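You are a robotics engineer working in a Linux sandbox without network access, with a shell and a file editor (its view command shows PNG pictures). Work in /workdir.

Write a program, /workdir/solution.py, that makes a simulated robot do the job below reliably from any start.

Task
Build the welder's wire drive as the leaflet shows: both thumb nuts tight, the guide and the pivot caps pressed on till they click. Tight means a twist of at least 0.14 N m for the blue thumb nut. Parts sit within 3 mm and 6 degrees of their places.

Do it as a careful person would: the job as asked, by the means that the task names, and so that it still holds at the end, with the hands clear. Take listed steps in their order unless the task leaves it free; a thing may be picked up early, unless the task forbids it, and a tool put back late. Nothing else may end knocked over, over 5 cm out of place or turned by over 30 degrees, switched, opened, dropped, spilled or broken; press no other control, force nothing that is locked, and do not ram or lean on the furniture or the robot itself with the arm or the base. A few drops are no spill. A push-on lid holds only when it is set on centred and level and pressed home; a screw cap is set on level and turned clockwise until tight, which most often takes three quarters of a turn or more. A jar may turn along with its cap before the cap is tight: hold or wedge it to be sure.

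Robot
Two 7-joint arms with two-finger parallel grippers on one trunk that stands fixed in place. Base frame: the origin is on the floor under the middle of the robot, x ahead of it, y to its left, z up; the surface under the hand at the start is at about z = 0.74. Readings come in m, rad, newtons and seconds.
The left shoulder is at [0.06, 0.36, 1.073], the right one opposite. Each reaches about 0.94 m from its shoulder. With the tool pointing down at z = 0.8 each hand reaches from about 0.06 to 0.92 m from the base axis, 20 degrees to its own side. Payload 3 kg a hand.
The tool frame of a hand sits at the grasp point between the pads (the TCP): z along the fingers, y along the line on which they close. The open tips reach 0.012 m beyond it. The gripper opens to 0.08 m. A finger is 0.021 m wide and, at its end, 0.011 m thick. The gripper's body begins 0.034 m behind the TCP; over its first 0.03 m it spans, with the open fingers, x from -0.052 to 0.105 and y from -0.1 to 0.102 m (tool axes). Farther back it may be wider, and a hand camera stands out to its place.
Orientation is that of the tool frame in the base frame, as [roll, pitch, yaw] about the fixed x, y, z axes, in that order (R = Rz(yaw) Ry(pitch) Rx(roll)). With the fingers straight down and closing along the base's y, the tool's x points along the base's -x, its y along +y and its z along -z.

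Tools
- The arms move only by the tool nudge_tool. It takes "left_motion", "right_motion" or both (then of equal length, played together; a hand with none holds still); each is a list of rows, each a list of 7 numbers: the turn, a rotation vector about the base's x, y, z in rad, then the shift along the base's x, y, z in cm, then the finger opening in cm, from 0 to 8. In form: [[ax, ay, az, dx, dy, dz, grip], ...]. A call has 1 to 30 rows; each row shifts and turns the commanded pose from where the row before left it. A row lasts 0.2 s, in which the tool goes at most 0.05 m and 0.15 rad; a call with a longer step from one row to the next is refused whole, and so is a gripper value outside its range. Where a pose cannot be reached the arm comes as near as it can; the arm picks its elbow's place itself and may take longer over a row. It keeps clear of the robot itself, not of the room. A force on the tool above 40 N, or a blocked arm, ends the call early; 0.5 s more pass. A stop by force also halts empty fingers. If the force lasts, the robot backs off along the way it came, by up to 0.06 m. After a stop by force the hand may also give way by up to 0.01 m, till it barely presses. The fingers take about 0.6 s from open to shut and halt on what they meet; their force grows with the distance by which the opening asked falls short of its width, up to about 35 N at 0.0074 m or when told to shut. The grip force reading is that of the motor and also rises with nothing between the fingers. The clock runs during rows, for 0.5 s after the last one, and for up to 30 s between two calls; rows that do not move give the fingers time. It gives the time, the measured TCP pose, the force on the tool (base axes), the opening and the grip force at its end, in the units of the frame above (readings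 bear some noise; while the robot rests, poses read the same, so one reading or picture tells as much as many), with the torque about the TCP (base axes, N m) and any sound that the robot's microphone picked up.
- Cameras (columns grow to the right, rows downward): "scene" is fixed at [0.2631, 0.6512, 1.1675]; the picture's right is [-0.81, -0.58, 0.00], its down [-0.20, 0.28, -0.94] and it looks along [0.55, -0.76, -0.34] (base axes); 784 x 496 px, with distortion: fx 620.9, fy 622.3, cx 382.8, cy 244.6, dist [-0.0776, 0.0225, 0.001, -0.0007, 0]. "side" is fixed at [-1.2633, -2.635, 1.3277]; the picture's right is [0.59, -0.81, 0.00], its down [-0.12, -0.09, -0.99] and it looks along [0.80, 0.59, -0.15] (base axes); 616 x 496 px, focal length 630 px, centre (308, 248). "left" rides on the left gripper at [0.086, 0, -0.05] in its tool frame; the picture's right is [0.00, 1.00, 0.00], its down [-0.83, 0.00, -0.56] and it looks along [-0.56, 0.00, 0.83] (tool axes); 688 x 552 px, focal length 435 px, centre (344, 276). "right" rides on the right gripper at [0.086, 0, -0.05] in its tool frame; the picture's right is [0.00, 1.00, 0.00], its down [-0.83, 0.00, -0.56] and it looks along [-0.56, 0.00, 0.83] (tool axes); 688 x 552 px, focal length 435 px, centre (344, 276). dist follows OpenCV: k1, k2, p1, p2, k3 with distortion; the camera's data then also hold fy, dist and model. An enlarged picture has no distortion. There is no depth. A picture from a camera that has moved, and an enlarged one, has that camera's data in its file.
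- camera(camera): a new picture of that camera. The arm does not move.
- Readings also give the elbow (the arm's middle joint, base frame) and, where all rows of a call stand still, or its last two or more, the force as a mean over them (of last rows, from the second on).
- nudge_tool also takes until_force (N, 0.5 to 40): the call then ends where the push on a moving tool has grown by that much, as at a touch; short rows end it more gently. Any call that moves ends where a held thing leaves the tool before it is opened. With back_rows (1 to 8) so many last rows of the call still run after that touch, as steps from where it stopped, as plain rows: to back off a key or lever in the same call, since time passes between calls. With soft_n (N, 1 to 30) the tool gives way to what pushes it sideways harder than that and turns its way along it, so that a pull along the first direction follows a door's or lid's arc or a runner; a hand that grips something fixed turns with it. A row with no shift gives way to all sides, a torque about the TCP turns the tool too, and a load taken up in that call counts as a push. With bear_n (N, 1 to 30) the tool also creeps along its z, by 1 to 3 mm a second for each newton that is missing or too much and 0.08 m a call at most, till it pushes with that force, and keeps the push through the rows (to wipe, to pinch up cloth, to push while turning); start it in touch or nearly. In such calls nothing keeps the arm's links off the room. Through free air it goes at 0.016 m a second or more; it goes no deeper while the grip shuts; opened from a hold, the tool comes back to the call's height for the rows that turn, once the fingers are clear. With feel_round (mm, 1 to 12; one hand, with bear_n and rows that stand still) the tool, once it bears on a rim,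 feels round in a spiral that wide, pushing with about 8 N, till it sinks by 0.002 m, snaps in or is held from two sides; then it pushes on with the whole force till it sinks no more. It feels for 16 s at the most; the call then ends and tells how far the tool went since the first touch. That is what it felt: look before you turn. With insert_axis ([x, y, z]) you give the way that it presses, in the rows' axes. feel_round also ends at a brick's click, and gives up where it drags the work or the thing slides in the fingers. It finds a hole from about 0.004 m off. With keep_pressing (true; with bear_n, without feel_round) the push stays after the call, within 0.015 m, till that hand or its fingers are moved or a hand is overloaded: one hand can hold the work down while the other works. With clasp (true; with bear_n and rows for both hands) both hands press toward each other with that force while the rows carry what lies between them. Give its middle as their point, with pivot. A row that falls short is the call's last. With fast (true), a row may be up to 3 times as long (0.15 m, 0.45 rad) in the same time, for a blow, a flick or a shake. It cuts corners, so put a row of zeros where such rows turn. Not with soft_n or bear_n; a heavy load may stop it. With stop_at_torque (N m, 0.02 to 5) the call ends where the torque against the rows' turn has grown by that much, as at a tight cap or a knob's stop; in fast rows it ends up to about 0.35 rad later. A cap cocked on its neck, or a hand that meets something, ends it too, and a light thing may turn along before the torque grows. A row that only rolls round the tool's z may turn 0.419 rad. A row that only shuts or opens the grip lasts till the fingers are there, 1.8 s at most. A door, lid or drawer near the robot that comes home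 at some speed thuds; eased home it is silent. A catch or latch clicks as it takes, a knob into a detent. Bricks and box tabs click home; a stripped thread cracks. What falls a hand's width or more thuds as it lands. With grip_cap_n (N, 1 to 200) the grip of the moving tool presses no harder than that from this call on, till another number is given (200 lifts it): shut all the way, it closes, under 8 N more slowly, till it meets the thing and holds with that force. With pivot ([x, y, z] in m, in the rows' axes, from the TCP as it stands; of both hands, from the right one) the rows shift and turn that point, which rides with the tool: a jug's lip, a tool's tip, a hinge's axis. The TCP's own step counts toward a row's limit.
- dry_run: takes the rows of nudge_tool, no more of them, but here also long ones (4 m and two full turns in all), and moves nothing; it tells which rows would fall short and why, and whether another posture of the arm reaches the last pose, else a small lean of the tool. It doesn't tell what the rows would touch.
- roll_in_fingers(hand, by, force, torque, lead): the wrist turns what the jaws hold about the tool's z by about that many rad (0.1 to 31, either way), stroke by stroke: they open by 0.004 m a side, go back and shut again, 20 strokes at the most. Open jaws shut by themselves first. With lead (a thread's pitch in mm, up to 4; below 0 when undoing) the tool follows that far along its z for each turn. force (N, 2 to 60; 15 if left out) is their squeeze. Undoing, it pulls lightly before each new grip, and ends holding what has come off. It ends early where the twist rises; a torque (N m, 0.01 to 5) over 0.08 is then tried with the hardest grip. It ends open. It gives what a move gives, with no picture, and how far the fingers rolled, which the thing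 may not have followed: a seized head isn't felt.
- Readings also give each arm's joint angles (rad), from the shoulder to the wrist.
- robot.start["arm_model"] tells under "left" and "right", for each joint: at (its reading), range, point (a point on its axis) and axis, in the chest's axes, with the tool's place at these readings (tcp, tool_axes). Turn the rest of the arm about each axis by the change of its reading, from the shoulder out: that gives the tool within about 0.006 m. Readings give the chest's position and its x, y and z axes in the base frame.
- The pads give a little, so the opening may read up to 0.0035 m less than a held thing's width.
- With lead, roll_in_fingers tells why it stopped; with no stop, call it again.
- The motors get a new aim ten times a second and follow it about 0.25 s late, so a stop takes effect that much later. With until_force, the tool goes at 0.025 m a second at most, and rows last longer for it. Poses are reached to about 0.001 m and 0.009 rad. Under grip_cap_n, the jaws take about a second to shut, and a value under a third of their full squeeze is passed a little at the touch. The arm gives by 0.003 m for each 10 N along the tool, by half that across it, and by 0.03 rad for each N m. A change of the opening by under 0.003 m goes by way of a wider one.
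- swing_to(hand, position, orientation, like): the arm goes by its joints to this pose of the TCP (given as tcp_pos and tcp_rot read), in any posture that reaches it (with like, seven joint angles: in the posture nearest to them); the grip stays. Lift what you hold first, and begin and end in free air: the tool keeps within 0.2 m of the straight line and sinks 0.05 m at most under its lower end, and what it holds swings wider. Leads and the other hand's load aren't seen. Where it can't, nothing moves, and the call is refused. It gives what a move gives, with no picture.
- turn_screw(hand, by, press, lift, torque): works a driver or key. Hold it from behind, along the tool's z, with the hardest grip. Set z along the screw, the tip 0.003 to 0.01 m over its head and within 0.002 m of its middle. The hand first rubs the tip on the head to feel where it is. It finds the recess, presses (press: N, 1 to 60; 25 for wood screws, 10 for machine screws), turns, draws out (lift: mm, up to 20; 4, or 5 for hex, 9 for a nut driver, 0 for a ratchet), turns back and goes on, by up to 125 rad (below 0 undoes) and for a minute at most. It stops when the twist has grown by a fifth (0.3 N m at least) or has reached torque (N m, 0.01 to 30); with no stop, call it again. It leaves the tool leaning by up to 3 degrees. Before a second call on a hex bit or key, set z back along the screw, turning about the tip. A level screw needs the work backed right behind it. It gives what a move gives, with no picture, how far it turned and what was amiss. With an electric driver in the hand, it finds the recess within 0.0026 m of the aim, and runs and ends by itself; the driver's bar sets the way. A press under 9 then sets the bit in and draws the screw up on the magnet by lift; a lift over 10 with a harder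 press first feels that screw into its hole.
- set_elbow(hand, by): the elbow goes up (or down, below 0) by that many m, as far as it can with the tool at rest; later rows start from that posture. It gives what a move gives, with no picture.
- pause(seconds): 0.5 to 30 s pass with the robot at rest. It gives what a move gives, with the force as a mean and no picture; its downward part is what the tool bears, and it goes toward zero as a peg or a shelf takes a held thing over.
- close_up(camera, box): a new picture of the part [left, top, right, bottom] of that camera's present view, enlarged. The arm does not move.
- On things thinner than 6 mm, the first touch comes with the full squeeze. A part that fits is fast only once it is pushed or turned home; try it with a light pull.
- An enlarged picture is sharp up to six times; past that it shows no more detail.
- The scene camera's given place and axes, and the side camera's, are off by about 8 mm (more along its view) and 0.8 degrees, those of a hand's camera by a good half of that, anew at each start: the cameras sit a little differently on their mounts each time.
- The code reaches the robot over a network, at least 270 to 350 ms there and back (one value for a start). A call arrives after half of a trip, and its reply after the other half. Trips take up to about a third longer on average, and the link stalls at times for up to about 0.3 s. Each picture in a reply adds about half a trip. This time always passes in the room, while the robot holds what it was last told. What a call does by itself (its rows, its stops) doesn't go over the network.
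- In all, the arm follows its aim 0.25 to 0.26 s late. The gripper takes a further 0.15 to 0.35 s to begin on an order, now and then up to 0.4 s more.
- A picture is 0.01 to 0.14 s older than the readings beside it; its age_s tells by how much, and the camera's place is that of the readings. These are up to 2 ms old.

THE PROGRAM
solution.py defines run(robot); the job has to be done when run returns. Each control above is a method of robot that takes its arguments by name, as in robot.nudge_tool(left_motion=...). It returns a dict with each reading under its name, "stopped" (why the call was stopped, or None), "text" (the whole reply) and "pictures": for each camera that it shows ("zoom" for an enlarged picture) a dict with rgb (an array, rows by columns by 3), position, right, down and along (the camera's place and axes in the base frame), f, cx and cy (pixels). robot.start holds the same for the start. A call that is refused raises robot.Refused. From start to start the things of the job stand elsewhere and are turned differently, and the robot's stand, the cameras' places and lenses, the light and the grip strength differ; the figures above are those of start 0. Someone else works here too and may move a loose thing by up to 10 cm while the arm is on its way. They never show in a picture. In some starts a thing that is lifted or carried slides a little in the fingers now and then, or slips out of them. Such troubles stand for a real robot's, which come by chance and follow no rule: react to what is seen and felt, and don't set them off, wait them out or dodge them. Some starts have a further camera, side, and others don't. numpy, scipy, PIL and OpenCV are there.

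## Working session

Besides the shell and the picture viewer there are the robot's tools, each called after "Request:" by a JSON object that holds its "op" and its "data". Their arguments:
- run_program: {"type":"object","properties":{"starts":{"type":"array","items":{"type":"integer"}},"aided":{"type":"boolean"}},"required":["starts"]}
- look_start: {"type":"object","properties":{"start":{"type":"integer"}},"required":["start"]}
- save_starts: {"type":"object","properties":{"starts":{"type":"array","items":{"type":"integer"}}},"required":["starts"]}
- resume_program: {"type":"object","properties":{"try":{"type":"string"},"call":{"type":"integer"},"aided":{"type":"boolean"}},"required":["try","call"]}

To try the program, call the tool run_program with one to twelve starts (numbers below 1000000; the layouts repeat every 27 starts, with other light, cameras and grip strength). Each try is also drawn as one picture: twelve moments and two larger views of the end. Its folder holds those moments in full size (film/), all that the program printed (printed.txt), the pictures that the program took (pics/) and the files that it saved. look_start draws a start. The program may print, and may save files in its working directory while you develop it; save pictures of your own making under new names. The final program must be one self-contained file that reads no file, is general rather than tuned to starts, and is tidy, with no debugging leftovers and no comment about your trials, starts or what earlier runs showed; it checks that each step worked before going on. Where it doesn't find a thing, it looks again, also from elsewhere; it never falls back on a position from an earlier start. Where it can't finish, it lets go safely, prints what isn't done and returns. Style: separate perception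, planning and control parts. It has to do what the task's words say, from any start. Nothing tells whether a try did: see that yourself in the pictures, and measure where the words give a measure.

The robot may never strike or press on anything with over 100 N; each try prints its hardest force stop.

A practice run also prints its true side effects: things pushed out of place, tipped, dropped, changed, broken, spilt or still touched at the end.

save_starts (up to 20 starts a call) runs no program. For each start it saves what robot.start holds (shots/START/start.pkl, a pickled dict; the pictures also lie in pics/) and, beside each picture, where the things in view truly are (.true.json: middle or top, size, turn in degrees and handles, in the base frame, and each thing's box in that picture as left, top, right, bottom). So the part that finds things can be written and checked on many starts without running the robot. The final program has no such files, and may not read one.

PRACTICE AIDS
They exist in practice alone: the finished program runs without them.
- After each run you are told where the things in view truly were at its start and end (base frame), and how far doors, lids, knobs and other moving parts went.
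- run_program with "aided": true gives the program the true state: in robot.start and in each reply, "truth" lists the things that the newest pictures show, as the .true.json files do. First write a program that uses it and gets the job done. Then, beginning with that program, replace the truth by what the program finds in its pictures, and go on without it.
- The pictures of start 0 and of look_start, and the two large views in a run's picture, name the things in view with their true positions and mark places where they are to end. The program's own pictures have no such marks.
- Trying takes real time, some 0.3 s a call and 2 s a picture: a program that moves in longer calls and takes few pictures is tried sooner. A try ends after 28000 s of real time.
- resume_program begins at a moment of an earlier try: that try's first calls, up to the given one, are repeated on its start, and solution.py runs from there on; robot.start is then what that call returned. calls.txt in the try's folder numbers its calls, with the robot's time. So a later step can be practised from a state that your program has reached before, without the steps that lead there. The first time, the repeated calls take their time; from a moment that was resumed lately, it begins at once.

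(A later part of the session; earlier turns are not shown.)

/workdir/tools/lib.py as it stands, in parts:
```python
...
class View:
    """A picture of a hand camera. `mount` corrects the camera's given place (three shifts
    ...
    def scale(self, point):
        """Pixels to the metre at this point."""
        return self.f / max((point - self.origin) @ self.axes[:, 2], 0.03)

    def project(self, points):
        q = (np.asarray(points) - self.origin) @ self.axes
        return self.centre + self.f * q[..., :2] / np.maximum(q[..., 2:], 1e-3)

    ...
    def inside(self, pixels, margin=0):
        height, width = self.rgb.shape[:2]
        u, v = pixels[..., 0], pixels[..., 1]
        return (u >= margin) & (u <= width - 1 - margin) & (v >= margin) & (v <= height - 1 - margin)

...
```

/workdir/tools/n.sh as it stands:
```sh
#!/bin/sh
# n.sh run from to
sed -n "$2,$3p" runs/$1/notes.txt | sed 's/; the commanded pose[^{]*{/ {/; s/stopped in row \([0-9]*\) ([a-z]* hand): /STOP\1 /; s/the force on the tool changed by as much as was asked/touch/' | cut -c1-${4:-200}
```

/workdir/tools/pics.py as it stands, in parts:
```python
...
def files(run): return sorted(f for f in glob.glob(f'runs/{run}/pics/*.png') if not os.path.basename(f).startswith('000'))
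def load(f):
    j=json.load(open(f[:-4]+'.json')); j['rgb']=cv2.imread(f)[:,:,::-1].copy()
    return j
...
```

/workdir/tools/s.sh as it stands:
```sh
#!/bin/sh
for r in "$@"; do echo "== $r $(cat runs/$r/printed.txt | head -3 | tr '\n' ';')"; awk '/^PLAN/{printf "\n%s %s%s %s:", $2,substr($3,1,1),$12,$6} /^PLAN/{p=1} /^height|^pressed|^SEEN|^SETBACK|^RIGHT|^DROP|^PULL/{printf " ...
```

```bash
cd /workdir; W=400 tools/s.sh 015_start139 015_start142 015_start147 015_start151; grep -c "held thing left" runs/015_*/notes.txt | tr '\n' ' '; grep -h SETBACK runs/015_start{138,141,143,145,148,149,150,152}/notes.txt
```

```text
== 015_start139 Stopped: the white wire guide has moved;Not done: white wire guide at (0, 11) mm on the plate;Not done: silver feed roll at (-30, -8) mm on the plate;
;gear l0 w48: h 26.1 h -0.1 seen 0.00;gear l-4 w48: h -0.1 seen -0.40;pinion l0 w18: h -0.1 seen -0.40;guide l0 w15: SETBACK the white wire guide isn't where it was;guide l0 w15: SETBACK the white wire guide has moved;guide l0 w15: SETBACK the white wire guide has moved;guide l0 w15: SETBACK the white wire guide has moved;guide l0 w15: SETBACK the white wire guide has moved;guide l0 w15: SETBACK the white wire guide has moved;guide l0 w15: SETBACK the white wire guide has moved;guide l0 w15: SETBACK the white wire guide has moved;guide l0 w15: SETBACK the white wire guide has moved;guide l0 w15: SETBACK the white wire guide has moved;guide l0 w15: SETBACK the white wire guide has moved;guide l0 w15: SETBACK the white wire guide has moved;guide l0 w15: SETBACK the white wire guide has moved;
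== 015_start142 Stopped: no hand can take a silver feed roll;Not done: silver feed roll at (30, -8) mm on the plate;Not done: blue thumb nut at (-30, -8) mm on the plate;
;gear l4 w48: h 26.4 h -0.1 seen 0.40;gear l8 w48: h 3.0 h -1.9 seen -0.40;pinion l0 w18: h 10.4 h 9.9 h -0.0 seen -0.80;guide l8 w15: S1.7 0.0 0.6 *snap h -0.3 seen -0.80;roll l4 w36: *thud SETBACK the left hand was stopped on its way: the held thing left the tool;roll l0 w36: h 9.1 h -0.4 seen -0.80;roll N :;
== 015_start147 Stopped: the left hand was stopped on its way: stopped in row 12 (left hand): the held thing left the tool; the commanded pose is now the measured one;Not done: red pressure arm at (75, 24) mm on the plate;Not done: yellow pivot cap at (-75, 24) mm on the plate;
;gear l-4 w48: h 25.8 h 0.1 seen -2.00;gear l0 w48: h 26.8 h 0.2 seen 0.40;pinion l0 w18: h 16.7 h -0.3 seen -0.40;guide l0 w15: *snap h -0.0 seen -0.40;roll l0 w36: h 10.1 h 0.1 seen -0.40;roll l0 w36: SETBACK the left hand was stopped on its way: the held thing left the tool;roll l0 w36: h 0.2 seen -0.80;nut l0 w26: h 5.3 @1900 n5 q0.4 seen 0.40;nut r0 w26: SETBACK the blue thumb nut has moved;nut l0 w26: h 6.4 @2007 n6 q0.4 seen 0.00;arm l0 w20: h 31.3 h 0.0 seen -0.40;arm l0 w20: SETBACK the red pressure arm isn't where it was;arm l0 w20: SETBACK the left hand was stopped on its way: the held thing left the tool;arm N :;
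== 015_start151 
 PULL [845.9 252.4 806.2] -100.0 0.0 [-27.7 2.7 -0. ];gear l4 w48: h 25.7 h -1.0 seen -1.20;gear l0 w48: h 17.0 h -0.8 seen -0.40;pinion l0 w18: h 17.3 h -0.2 seen -0.40;guide l0 w15: *snap h -0.3 seen 0.00;roll l0 w36: h 5.6 h 0.8 seen 0.00;roll l0 w36: h 9.6 h 0.0 seen 0.40;nut l-4 w26: h 4.9 *pop @1895 n3 q0.2 seen 0.00;nut l0 w26: S3.2 0.0 0.7 h 5.6 @1898 n8 q0.2 seen 0.00;arm l0 w20: S0.2 -4.0 0.5 h 32.3 h 7.7 S-0.5 0.0 0.3 h 7.5 h 11.2 h 7.9 S-0.5 0.0 0.3 h 6.7 h -0.3 seen -0.80;arm l0 w20: SETBACK the left hand was stopped on its way: the held thing left the tool;arm l0 w20: S0.2 -4.0 0.7 h 31.7 h 0.3 seen -1.20;cap l0 w18: h 6.4 *snap pressed -0.6 seen 0.80;cap l0 w18: h 1.3 *snap pressed 0.0 seen 0.40;
runs/015_start138/notes.txt:0 runs/015_start139/notes.txt:0 runs/015_start141/notes.txt:0 runs/015_start142/notes.txt:2 runs/015_start143/notes.txt:2 runs/015_start145/notes.txt:5 runs/015_start147/notes.txt:4 runs/015_start148/notes.txt:0 runs/015_start149/notes.txt:2 runs/015_start150/notes.txt:0 runs/015_start151/notes.txt:2 runs/015_start152/notes.txt:0 SETBACK the blue thumb nut isn't where it was
SETBACK the red pressure arm isn't where it was
SETBACK the left hand was stopped on its way: stopped in row 8 (left hand): the held thing left the tool; the commanded pose is now the measured one
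SETBACK the left hand was stopped on its way: stopped in row 22 (left hand): the held thing left the tool; the commanded pose is now the measured one
SETBACK the yellow pivot cap isn't where it was
SETBACK the right hand was stopped on its way: stopped in row 12 (right hand): the held thing left the tool; the commanded pose is now the measured one
SETBACK the black roll gear isn't where it was
SETBACK the brass pinion at (0, -32) mm on the plate isn't on its seat
SETBACK the white wire guide has turned in the fingers
SETBACK the red pressure arm isn't where it was
SETBACK the left hand was stopped on its way: stopped in row 10 (left hand): the held thing left the tool; the commanded pose is now the measured one
SETBACK the yellow pivot cap has moved
```

```bash
cd /workdir && n=$(grep -n "^PLAN guide" runs/015_start139/notes.txt | head -1 | cut -d: -f1); tools/n.sh 015_start139 $n $((n+32)) 190; cat tools/pics.py
```

```text
PLAN guide right cost 1.9 w15 askew 0 seat False lean 12 yaw 77->30 at [804. -31. 790.] to [643. -73. 760.]
play l t167.1 p[480.5 408.4 985.2] y-0 F[-0.3, 0.0, 0.5] M[-0.03, 0.01, 0.01] o27.2 g0.0  {} [ 0.46 -1.57  2.19]
play r t171.2 p[806.4 -28.9 882. ] y77 F[-0.1, 1.0, -1.2] M[0.0, -0.01, 0.0] o24.3 g0.1  {} [2.77 1.63 0.  ]
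pic 33 right
locate guide 0.82 [0.  0.8 0. ]
play r t173.7 p[804.4 -27.3 811.8] y77 F[0.5, -0.1, -1.1] M[0.0, -0.04, 0.01] o24.3 g0.1  {} [ 1.07  2.62 -0.08]
pic 34 right
locate guide 0.63 [0. 0. 0.]
play r t176.4 p[804.  -29.7 790.2] y77 F[0.3, 0.9, 0.6] M[0.0, 0.03, -0.02] o24.3 g0.1  {'until_force': 5} [0.66 0.22 0.36]
play r t177.8 p[804.1 -29.8 790.5] y77 F[-0.3, 0.1, 0.7] M[-0.01, 0.01, 0.01] o14.2 g20.1  {} [0.56 0.05 0.55]
pic 35 right
hold [  0.74   0.   -29.98] 0.00
play r t182.0 p[642.4 -73.5 883.3] y30 F[-0.5, 0.1, 0.5] M[-0.04, 0.01, -0.01] o14.2 g19.8  {} [ 0.16 -0.05  1.38]
pic 36 right
slide 0.00 0.00 0.83
play r t189.4 p[641.4 -73.4 789.3] y30 F[-0.6, 1.2, 0.3] M[-0.02, -0.01, 0.01] o14.2 g19.8 STOP26 touch {'until_force': 3} [-0.78  0.08  2.31]
set down [-0.78  0.08 -0.69]
play r t190.9 p[641.5 -73.5 789.3] y30 F[-1.2, 0.6, 0.2] M[-0.02, 0.0, 0.04] o24.2 g0.0  {} [ 0.1 -0.1  0. ]
play r t193.1 p[640.9 -73.4 884.3] y30 F[0.0, -0.6, -0.6] M[-0.01, 0.0, 0.05] o24.2 g0.1  {} [-0.6   0.1   2.29]
PLAN guide left cost 0.1 w15 askew 0 seat True lean 0 yaw 30->10 at [642. -73. 788.] to [685. 313. 792.]
play r t196.6 p[ 480.  -409.2  982.6] y-0 F[0.6, 0.3, 1.1] M[0.01, -0.02, -0.01] o24.2 g0.2  {} [ 0.04  0.84 -0.44]
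play l t200.8 p[642.5 -72.2 884.2] y30 F[0.7, -0.8, 0.1] M[0.03, 0.02, 0.02] o24.1 g0.2  {} [0.38 0.82 2.22]
pic 37 left
locate guide 0.85 [0.8 1.6 0. ]
play l t203.3 p[642.6 -73.  810.8] y30 F[-0.6, 0.4, 0.4] M[-0.01, -0.01, -0.02] o24.1 g0.1  {} [-0.03 -1.4   0.8 ]
pic 38 left
SETBACK the white wire guide isn't where it was
play l t207.7 p[589.5 -33.7 933.9] y-37 F[0.2, -1.4, -0.9] M[0.04, -0.02, 0.0] o24.1 g0.1  {} [-0.16 -0.35  1.05]
pic 39 left
play l t214.9 p[477.6 408.5 982.7] y-0 F[0.1, 0.1, -1.0] M[0.01, 0.01, 0.0] o24.1 g0.0  {} [-2.36 -1.51 -0.34]
play r t218.3 p[ 829.3 -233.4  881.2] y40 F[0.6, -0.2, -0.1] M[-0.01, 0.02, -0.03] o24.2 g0.0  {} [-1.01 -0.37 -0.81]
pic 40 right
stock board [744. -59. 760.] n=9 missing [] roll[ 757. -147.  760.] roll[ 638. -127.  760.] nut[717. -60. 760.] nut[695. -95. 760.] arm[834. -94. 760.] arm[861.  12. 760.] cap[756. -32. 760.
import sys,glob,os,json,cv2,numpy as np
sys.path.insert(0,'tools'); from sheet import sheet
def files(run): return sorted(f for f in glob.glob(f'runs/{run}/pics/*.png') if not os.path.basename(f).startswith('000'))
def load(f):
    j=json.load(open(f[:-4]+'.json')); j['rgb']=cv2.imread(f)[:,:,::-1].copy()
    return j
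if __name__=='__main__':
    cols,w=int(sys.argv[1]),int(sys.argv[2]); out=[]
    for a in sys.argv[3:]:
        run,idx=a.split(':'); F=files(run)
        out+=[F[int(i)-1] for i in idx.split(',')]
    sheet(out,'v/a.png',cols,w)
```

```bash
cd /workdir && n=$(grep -n "heard: pop" runs/015_start151/notes.txt | head -1 | cut -d: -f1); tools/n.sh 015_start151 $((n-22)) $((n+6)) 210
```

```text
play l t444.7 p[814.3 252.3 838.4] y-198 F[-0.4, -0.1, -1.1] M[-0.01, 0.0, -0.02] o34.8 g0.1  {} [0. 0. 0.]
play l t451.6 p[815.2 252.3 837.7] y29 F[-0.6, 0.8, 0.6] M[0.03, -0.02, -0.01] o34.8 g0.1  {} [ 1.81 -0.46 -0.77]
play l t454.2 p[815.5 252.3 837.5] y97 F[-0.6, -0.7, 0.0] M[-0.02, -0.04, -0.02] o34.8 g0.0  {} [ 1.84 -0.46 -0.76]
play l t455.7 p[814.1 252.4 837.7] y96 F[-4.9, 1.1, 1.2] M[0.02, 0.07, 0.03] o24.4 g26.1  {} [-0.11 -0.22 -0.33]
play l t462.5 p[814.  252.2 837.2] y-130 F[-6.2, -0.2, 2.8] M[-0.03, -0.03, -0.01] o24.4 g26.1  {'stop_at_torque': 0.15, 'bear_n': 3} [-0.18 -0.36 -0.1 ]
play l t465.1 p[814.1 252.2 837. ] y-198 F[-6.7, 1.3, 3.1] M[-0.04, 0.01, 0.0] o24.4 g26.0  {'stop_at_torque': 0.15, 'bear_n': 3} [ 0.1   0.   -0.01]
turned 1172.69 2.86 off [ 0.95 -0.35]
play l t467.3 p[814.  252.2 837. ] y-198 F[-0.5, 0.6, 0.5] M[0.0, -0.03, -0.02] o34.6 g0.0  {} [-0.1  0.   0. ]
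play l t474.1 p[815.3 252.9 836.4] y29 F[0.2, 0.2, 0.8] M[0.0, -0.02, 0.0] o34.6 g0.0  {} [ 2.11  0.2  -1.12]
play l t476.8 p[816.1 252.7 836.1] y97 F[0.0, 0.9, 0.0] M[-0.01, 0.0, 0.01] o34.6 g0.1  {} [ 2.54 -0.21 -1.24]
play l t478.4 p[813.9 252.5 835.6] y96 F[-4.3, 0.9, 2.0] M[-0.07, 0.09, 0.05] o24.6 g25.8  {} [-0.42 -0.35 -1.37]
play l t485.2 p[814.1 252.1 835.1] y-130 F[-6.4, -1.0, 2.2] M[-0.1, -0.03, 0.01] o24.6 g26.2  {'stop_at_torque': 0.15, 'bear_n': 3} [-0.1  -0.64 -0.83]
play l t487.9 p[814.1 252.3 835. ] y-198 F[-7.3, 1.8, 2.9] M[-0.09, 0.05, 0.01] o24.6 g26.2  {'stop_at_torque': 0.15, 'bear_n': 3} [0.   0.2  0.09]
turned 1467.19 2.14 off [ 1.13 -0.21]
play l t490.1 p[814.  252.4 834.9] y-198 F[0.5, -0.8, -0.3] M[0.01, -0.05, -0.02] o35.5 g0.0  {} [-0.1  0.1 -0.1]
play l t497.0 p[815.9 251.8 835.1] y29 F[-0.2, 0.1, 0.8] M[-0.01, 0.0, -0.03] o35.5 g0.1  {} [ 2.74 -0.98 -1.32]
play l t499.8 p[815.8 252.5 833.7] y96 F[0.0, -0.1, 0.1] M[-0.05, 0.0, -0.03] o35.5 g0.1  {} [ 2.09 -0.12 -2.76]
play l t501.2 p[814.2 252.2 833.9] y96 F[-5.4, 0.1, 1.5] M[0.02, 0.07, 0.0] o24.8 g26.1  {} [-0.14 -0.38 -1.73]
play l t508.0 p[814.  252.3 833.3] y-130 F[-6.0, -1.9, 2.8] M[-0.03, -0.03, 0.01] o24.8 g25.8  {'stop_at_torque': 0.15, 'bear_n': 3} [-0.3  -0.17 -1.18]
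play l t510.6 p[814.  252.3 833. ] y-198 F[-6.7, 0.1, 2.8] M[0.08, 0.02, 0.01] o24.8 g26.1  {'stop_at_torque': 0.15, 'bear_n': 3} [ 0.    0.   -0.11]
turned 1761.55 1.02 off [ 1.07 -0.26]
play l t512.5 p[814.  252.4 833. ] y-198 F[-0.2, -0.5, -0.2] M[-0.01, -0.01, 0.0] o34.6 g0.1  {} [0.  0.1 0. ]
play l t519.5 p[815.7 252.  835.4] y29 F[-0.1, -0.1, -0.1] M[0.0, 0.0, 0.0] o34.6 g0.0 heard: pop {} [ 2.74 -0.73  0.06]
play l t522.2 p[815.2 251.6 835.2] y97 F[0.2, 0.4, 0.4] M[0.01, -0.01, -0.05] o34.6 g0.1  {} [ 1.73 -1.04 -0.86]
play l t523.8 p[814.4 251.4 835.2] y96 F[-3.2, 0.1, 1.2] M[-0.01, 0.07, 0.0] o24.5 g25.9  {} [ 0.41 -0.92 -0.6 ]
play l t528.6 p[813.7 252.9 834.9] y-38 F[-0.8, 0.8, -0.5] M[0.04, -0.06, -0.08] o24.5 g25.9 STOP19 the torque grew by the amount asked {'stop_at_torque': 0.15, 'bear_n': 3} [-0.41  0.85 -0.09]
turned 1895.51 0.81 off [1.01 0.39]
play l t530.0 p[813.7 252.9 834.9] y-40 F[-0.4, -0.3, 0.5] M[-0.02, 0.01, 0.2] o24.5 g25.8  {} [0.   0.   0.01]
torque 0.20 -39.60
```

```bash
cd /workdir && n=$(grep -n "^PLAN guide" runs/015_start139/notes.txt | head -1 | cut -d: -f1); tools/n.sh 015_start139 $((n+32)) $((n+52)) 500 | sed 's/.*cap\[/cap[/' | cut -c1-170; python3 tools/pics.py 3 500 015_start139:37,38,39,40,41,42; n=$(grep -n "^torque" runs/015_start147/notes.txt | head -1 | cut -d: -f1); tools/n.sh 015_start147 $((n-5)) $((n+10)) 150
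```

```text
cap[ 822. -200.  760.] guide[663.  -4. 760.]
PLAN guide left cost 0.1 w15 askew 0 seat True lean 0 yaw 28->10 at [663.  -4. 788.] to [685. 313. 792.]
play r t222.4 p[ 480.  -409.9  980.5] y0 F[0.4, -0.7, -0.1] M[0.01, 0.0, 0.02] o24.2 g0.1  {} [-0.02  0.15 -2.53]
play l t226.2 p[664.6  -3.9 882.8] y28 F[0.3, -0.5, 0.2] M[-0.02, 0.02, -0.02] o24.1 g0.0  {} [ 1.66 -0.17  0.79]
pic 41 left
locate guide 0.85 [ 3.2 -4.8  0. ]
SETBACK the white wire guide has moved
PLAN guide left cost 0.1 w15 askew 0 seat True lean 0 yaw 30->10 at [666.  -9. 788.] to [685. 313. 792.]
play l t228.4 p[666.8  -9.2 882.2] y30 F[0.7, -0.2, -0.2] M[0.0, -0.01, 0.0] o24.1 g0.0  {} [ 0.95 -0.46  0.2 ]
pic 42 left
locate guide 0.86 [ 0.8 -0.8  0. ]
play l t230.8 p[667.8 -10.3 810.1] y30 F[-0.2, 0.4, -0.6] M[0.0, 0.01, -0.03] o24.1 g0.0  {} [ 1.72 -0.91  0.11]
pic 43 left
locate guide 0.72 [-5.6 -4.8  0. ]
SETBACK the white wire guide has moved
PLAN guide left cost 0.1 w15 askew 0 seat True lean 0 yaw 32->10 at [661. -14. 788.] to [685. 313. 792.]
play l t233.7 p[661.3 -15.5 882.5] y32 F[0.1, -0.8, -0.1] M[0.02, 0.03, 0.05] o24.1 g0.1  {} [ 0.57 -1.01  0.51]
pic 44 left
locate guide 0.84 [5.6 4.  0. ]
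SETBACK the white wire guide has moved
PLAN guide left cost 0.1 w15 askew 0 seat True lean 0 yaw 32->10 at [666. -11. 788.] to [685. 313. 792.]
play l t401.9 p[635.6 276.4 836.4] y96 F[0.4, 0.0, 1.1] M[0.01, -0.03, -0.05] o35.1 g0.1  {} [ 0.1   0.79 -0.2 ]
play l t403.3 p[635.5 276.5 836.2] y96 F[0.2, 0.4, -0.4] M[0.01, 0.01, -0.04] o24.3 g38.0  {} [-0.03  0.65 -0.34]
play l t406.8 p[635.6 274.5 835.7] y-90 F[-0.1, -0.3, 0.0] M[0.01, 0.04, -0.1] o24.3 g37.9 STOP13 the torque grew by the amount asked {'stop_at_torque
turned 1900.00 0.74 off [ 0.1  -1.12]
play l t408.3 p[635.5 274.5 835.7] y-92 F[-0.2, 0.0, 0.1] M[0.01, -0.01, 0.2] o24.3 g37.7  {} [-0.1   0.    0.01]
torque 0.20 -91.99
play l t409.8 p[635.5 274.5 835.7] y-95 F[0.1, 0.3, 0.3] M[-0.04, -0.01, 0.22] o24.3 g38.3  {} [-0.07  0.    0.01]
torque 0.22 -94.51
play l t411.3 p[635.4 274.5 835.7] y-97 F[-0.4, -0.9, 1.2] M[-0.03, -0.01, 0.21] o24.3 g38.7  {} [-0.15  0.    0.02]
torque 0.21 -96.98
play l t412.7 p[635.4 274.5 835.7] y-100 F[0.0, -0.2, -0.8] M[-0.02, 0.0, 0.28] o24.3 g37.6  {} [-0.1   0.    0.02]
torque 0.28 -99.61
play l t414.3 p[635.4 274.5 835.7] y-102 F[-0.4, 0.4, 0.5] M[-0.01, 0.0, 0.44] o24.3 g37.8  {} [-0.07  0.    0.02]
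torque 0.44 -101.91
play l t416.0 p[635.3 274.5 835.6] y-103 F[0.1, -0.4, 1.2] M[0.01, 0.01, -0.04] o35.3 g0.0  {} [-0.15  0.   -0.09]
play l t417.9 p[635.1 274.8 882.3] y-103 F[0.0, 0.8, 1.0] M[0.03, -0.02, -0.01] o35.3 g0.0  {} [-0.2   0.3  -0.04]
```

View /workdir/v/a.png

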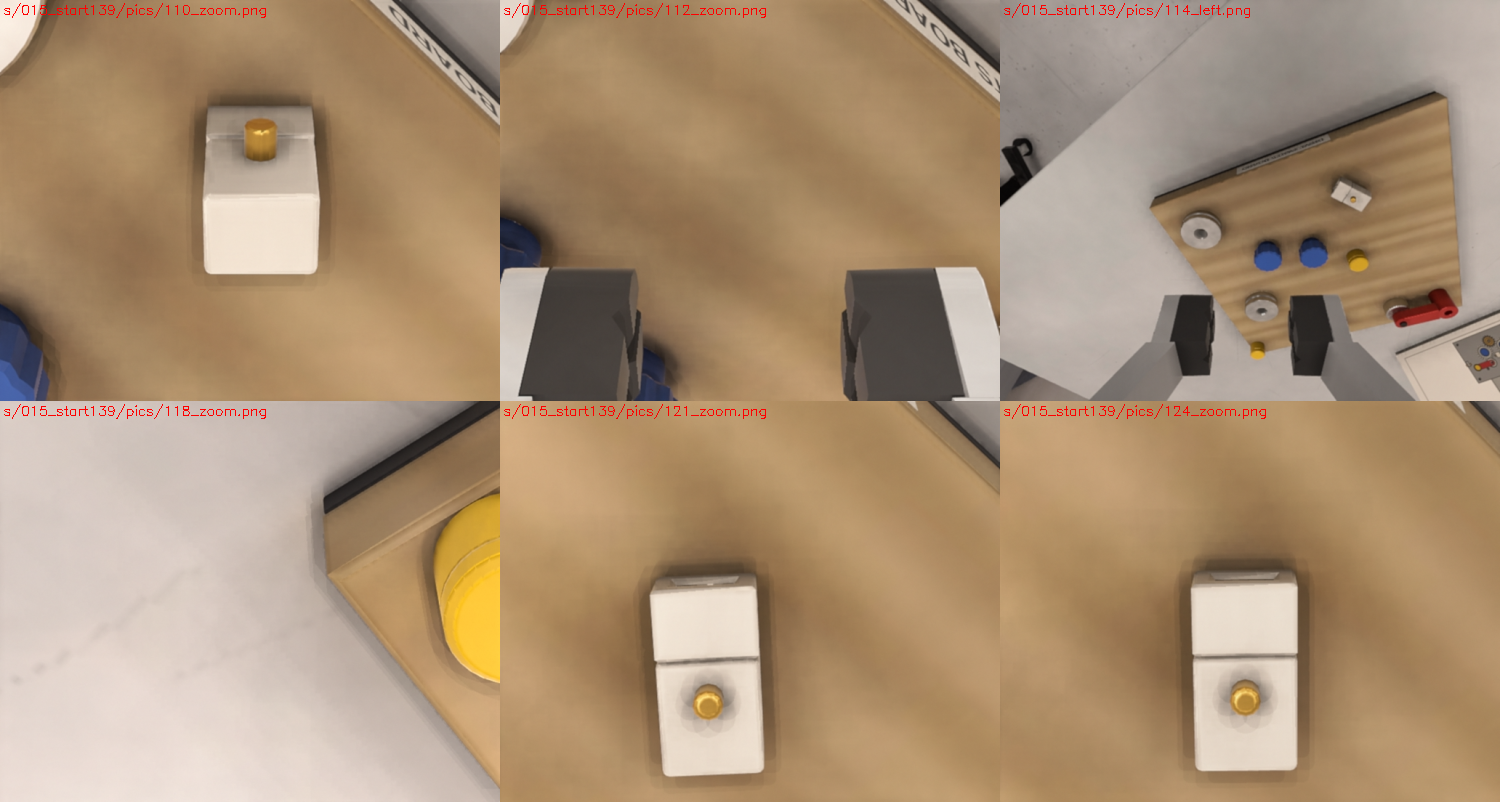

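```bash
cd /workdir && for s in 142 143 145 147 149 151; do f=runs/015_start$s/notes.txt; for n in $(grep -n "^play.*held thing left" $f | cut -d: -f1); do echo "-- $s line $n"; head -$n $f | grep "^PLAN" | tail -1 | cut -c1-150; sed -n ${n}p $f | cut -c1-135; tail -n +$n $f | grep "^PLAN" | head -1 | cut -c1-150;  tail -n +$n $f | grep "^pic" | head -1; done; done; grep -B12 -A6 "isn't on its seat\|turned in the" runs/015_start14[35]/notes.txt | grep "^[^p]*\(height\|SEEN\|slide\|SETBACK\|PLAN\)" | sed 's/.*notes.txt.//' | cut -c1-150
```

```text
-- 142 line 269
PLAN roll left cost 1.0 w36 askew 0 seat True lean 4 yaw -100->-110 at [ 604. -229.  775.] to [777. 197. 802.]
play l t246.4 p[ 637.1 -140.6  882.7] y-102 F[0.6, 0.4, 0.2] M[-0.06, 0.0, 0.01] o0.0 g24.7 heard: thud stopped in row 12 (left hand): 
PLAN roll right cost 0.0 w36 askew 0 seat False lean 0 yaw 20->20 at [ 686. -233.  774.] to [ 648. -130.  760.]
pic 45 left
-- 143 line 619
PLAN arm left cost 0.8 w20 askew 0 seat True lean 0 yaw -150->-140 at [ 632. -132.  785.] to [711. 119. 803.]
play l t778.9 p[ 637.1 -112.6  883.5] y-148 F[0.8, 1.7, 0.4] M[-0.18, 0.04, -0.02] o0.0 g19.3 stopped in row 8 (left hand): the held th
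PLAN arm left cost 0.8 w20 askew 0 seat True lean 0 yaw -157->-140 at [ 615. -134.  785.] to [711. 119. 803.]
pic 101 left
-- 145 line 237
PLAN guide left cost 1.1 w15 askew 0 seat True lean 8 yaw -5->29 at [ 733. -100.  789.] to [764. 329. 792.]
play l t217.9 p[760.  262.  882.3] y24 F[1.0, 1.0, 0.7] M[-0.05, -0.01, -0.02] o0.0 g34.0 heard: thud stopped in row 22 (left hand): th
PLAN guide left cost 0.1 w15 askew 0 seat True lean 0 yaw 16->29 at [755. 166. 768.] to [764. 329. 792.]
pic 37 left
-- 145 line 338
PLAN roll right cost 0.0 w36 askew 0 seat False lean 0 yaw 20->20 at [ 687. -160.  774.] to [673. -97. 760.]
play r t351.9 p[671.1 -96.5 810.7] y20 F[-0.1, 0.1, -0.4] M[0.01, -0.01, 0.02] o0.1 g33.2 stopped in row 17 (right hand): the held thin
PLAN roll left cost 0.1 w36 askew 0 seat True lean 0 yaw 30->30 at [671. -96. 774.] to [730. 331. 802.]
pic 61 left
-- 145 line 724
PLAN cap right cost 4.2 w18 askew 0 seat False lean -20 yaw 180->30 at [ 872. -127.  778.] to [671. -96. 760.]
play r t956.1 p[ 835.2 -121.3  882.5] y151 F[-0.5, 1.1, 1.4] M[-0.06, -0.03, 0.01] o0.1 g30.9 stopped in row 12 (right hand): the held 
PLAN cap right cost 3.8 w18 askew 0 seat False lean -16 yaw 210->30 at [ 869. -129.  777.] to [671. -96. 760.]
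pic 130 right
-- 147 line 289
PLAN roll left cost 0.0 w36 askew 0 seat True lean 0 yaw -20->-20 at [ 670. -132.  774.] to [689. 248. 802.]
play l t269.5 p[ 668.4 -130.2  875.5] y-20 F[0.8, 0.5, 1.2] M[-0.05, 0.05, -0.03] o0.0 g29.2 stopped in row 7 (left hand): the held thi
PLAN roll left cost 0.0 w36 askew 0 seat True lean 0 yaw -20->-20 at [ 668. -130.  774.] to [689. 248. 802.]
pic 51 left
-- 147 line 585
PLAN arm left cost 1.1 w20 askew 0 seat True lean 0 yaw -210->-29 at [ 609. -101.  784.] to [743. 255. 802.]
play l t715.5 p[637.2 -25.5 881.9] y-171 F[0.5, 0.3, 0.3] M[-0.06, 0.06, 0.0] o0.0 g29.2 stopped in row 12 (left hand): the held thing 
PLAN arm None
pic 98 left
-- 149 line 655
PLAN arm left cost 0.8 w20 askew 0 seat True lean 0 yaw 60->99 at [651. -61. 785.] to [717. 377. 803.]
play l t821.0 p[665.9  22.5 883.3] y67 F[0.6, 1.5, 1.0] M[-0.11, 0.04, -0.03] o0.0 g23.1 stopped in row 10 (left hand): the held thing 
PLAN arm left cost 0.8 w20 askew 0 seat True lean 0 yaw 60->99 at [657. -55. 785.] to [717. 377. 803.]
pic 108 left
-- 151 line 618
PLAN arm left cost 1.1 w20 askew 0 seat True lean 0 yaw 60->71 at [702. -53. 783.] to [815. 362. 801.]
play l t836.8 p[719.1  22.1 880.4] y66 F[1.1, 1.3, 0.2] M[-0.12, 0.1, -0.02] o0.0 g18.6 stopped in row 10 (left hand): the held thing l
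PLAN arm left cost 1.1 w20 askew 0 seat True lean 0 yaw 72->71 at [702. -48. 783.] to [815. 362. 801.]
pic 100 left
```

```bash
cd /workdir && python3 - <<'E'
import pickle,numpy as np
d=pickle.load(open('shots/0/start.pkl','rb'))
m=d['arm_model']['left']
for k,v in m.items():
    if k=='joints':
        for j in v: print(j)
    else: print(k,v)
E
python3 - <<'E'
import sys,os; os.environ['NO_NOTES']='1'; sys.path.insert(0,'/workdir/tools'); os.chdir('/workdir')
from lib import *
from pics import files,load
F=files('015_start147'); out=[]
for i in range(97,len(F)):
    v=View(load(F[i])); p=np.array([0.637,-0.045,0.772]); uv=v.project(p)
    if v.inside(uv,25) and len(out)<6:
        r=int(0.05*v.scale(p)); M=np.float32([[200/r,0,200-uv[0]*200/r],[0,200/r,200-uv[1]*200/r]])
        out.append(cv2.warpAffine(v.rgb,M,(400,400),flags=cv2.INTER_CUBIC))
while len(out)<6: out.append(out[0]*0)
cv2.imwrite('v/a.png',np.vstack([np.hstack(out[:3]),np.hstack(out[3:])])[:,:,::-1])
E
```

```text
at [0.09268, 0.14224, 0.04206, 1.99858, -0.00716, 1.00077, 0.13788]
range [[-2.86234, 2.86234], [-1.72788, 1.72788], [-2.86234, 2.86234], [0.10472, 3.03687], [-2.86234, 2.86234], [-0.57596, 3.12414], [-3.64774, 2.07694]]
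point [[0.06, 0.36, 0.0], [0.06, 0.36, 0.0], [0.1046, 0.3559, 0.3128], [0.1855, 0.3448, 0.3011], [0.5499, 0.2948, 0.1634], [0.5499, 0.2948, 0.1634], [0.6371, 0.2827, 0.0564]]
axis [[0.0, 0.0, -1.0], [0.0926, 0.9957, 0.0], [-0.1411, 0.0131, -0.9899], [0.1339, 0.991, -0.006], [-0.834, 0.1159, 0.5395], [0.1377, 0.9905, 0.0], [-0.0001, 0.0, 1.0]]
slides [False, False, False, False, False, False, False]
tcp [0.6371, 0.2827, -0.0436]
tool_axes [[-1.0, 0.0003, -0.0001], [0.0003, 1.0, 0.0], [0.0001, 0.0, -1.0]]
```

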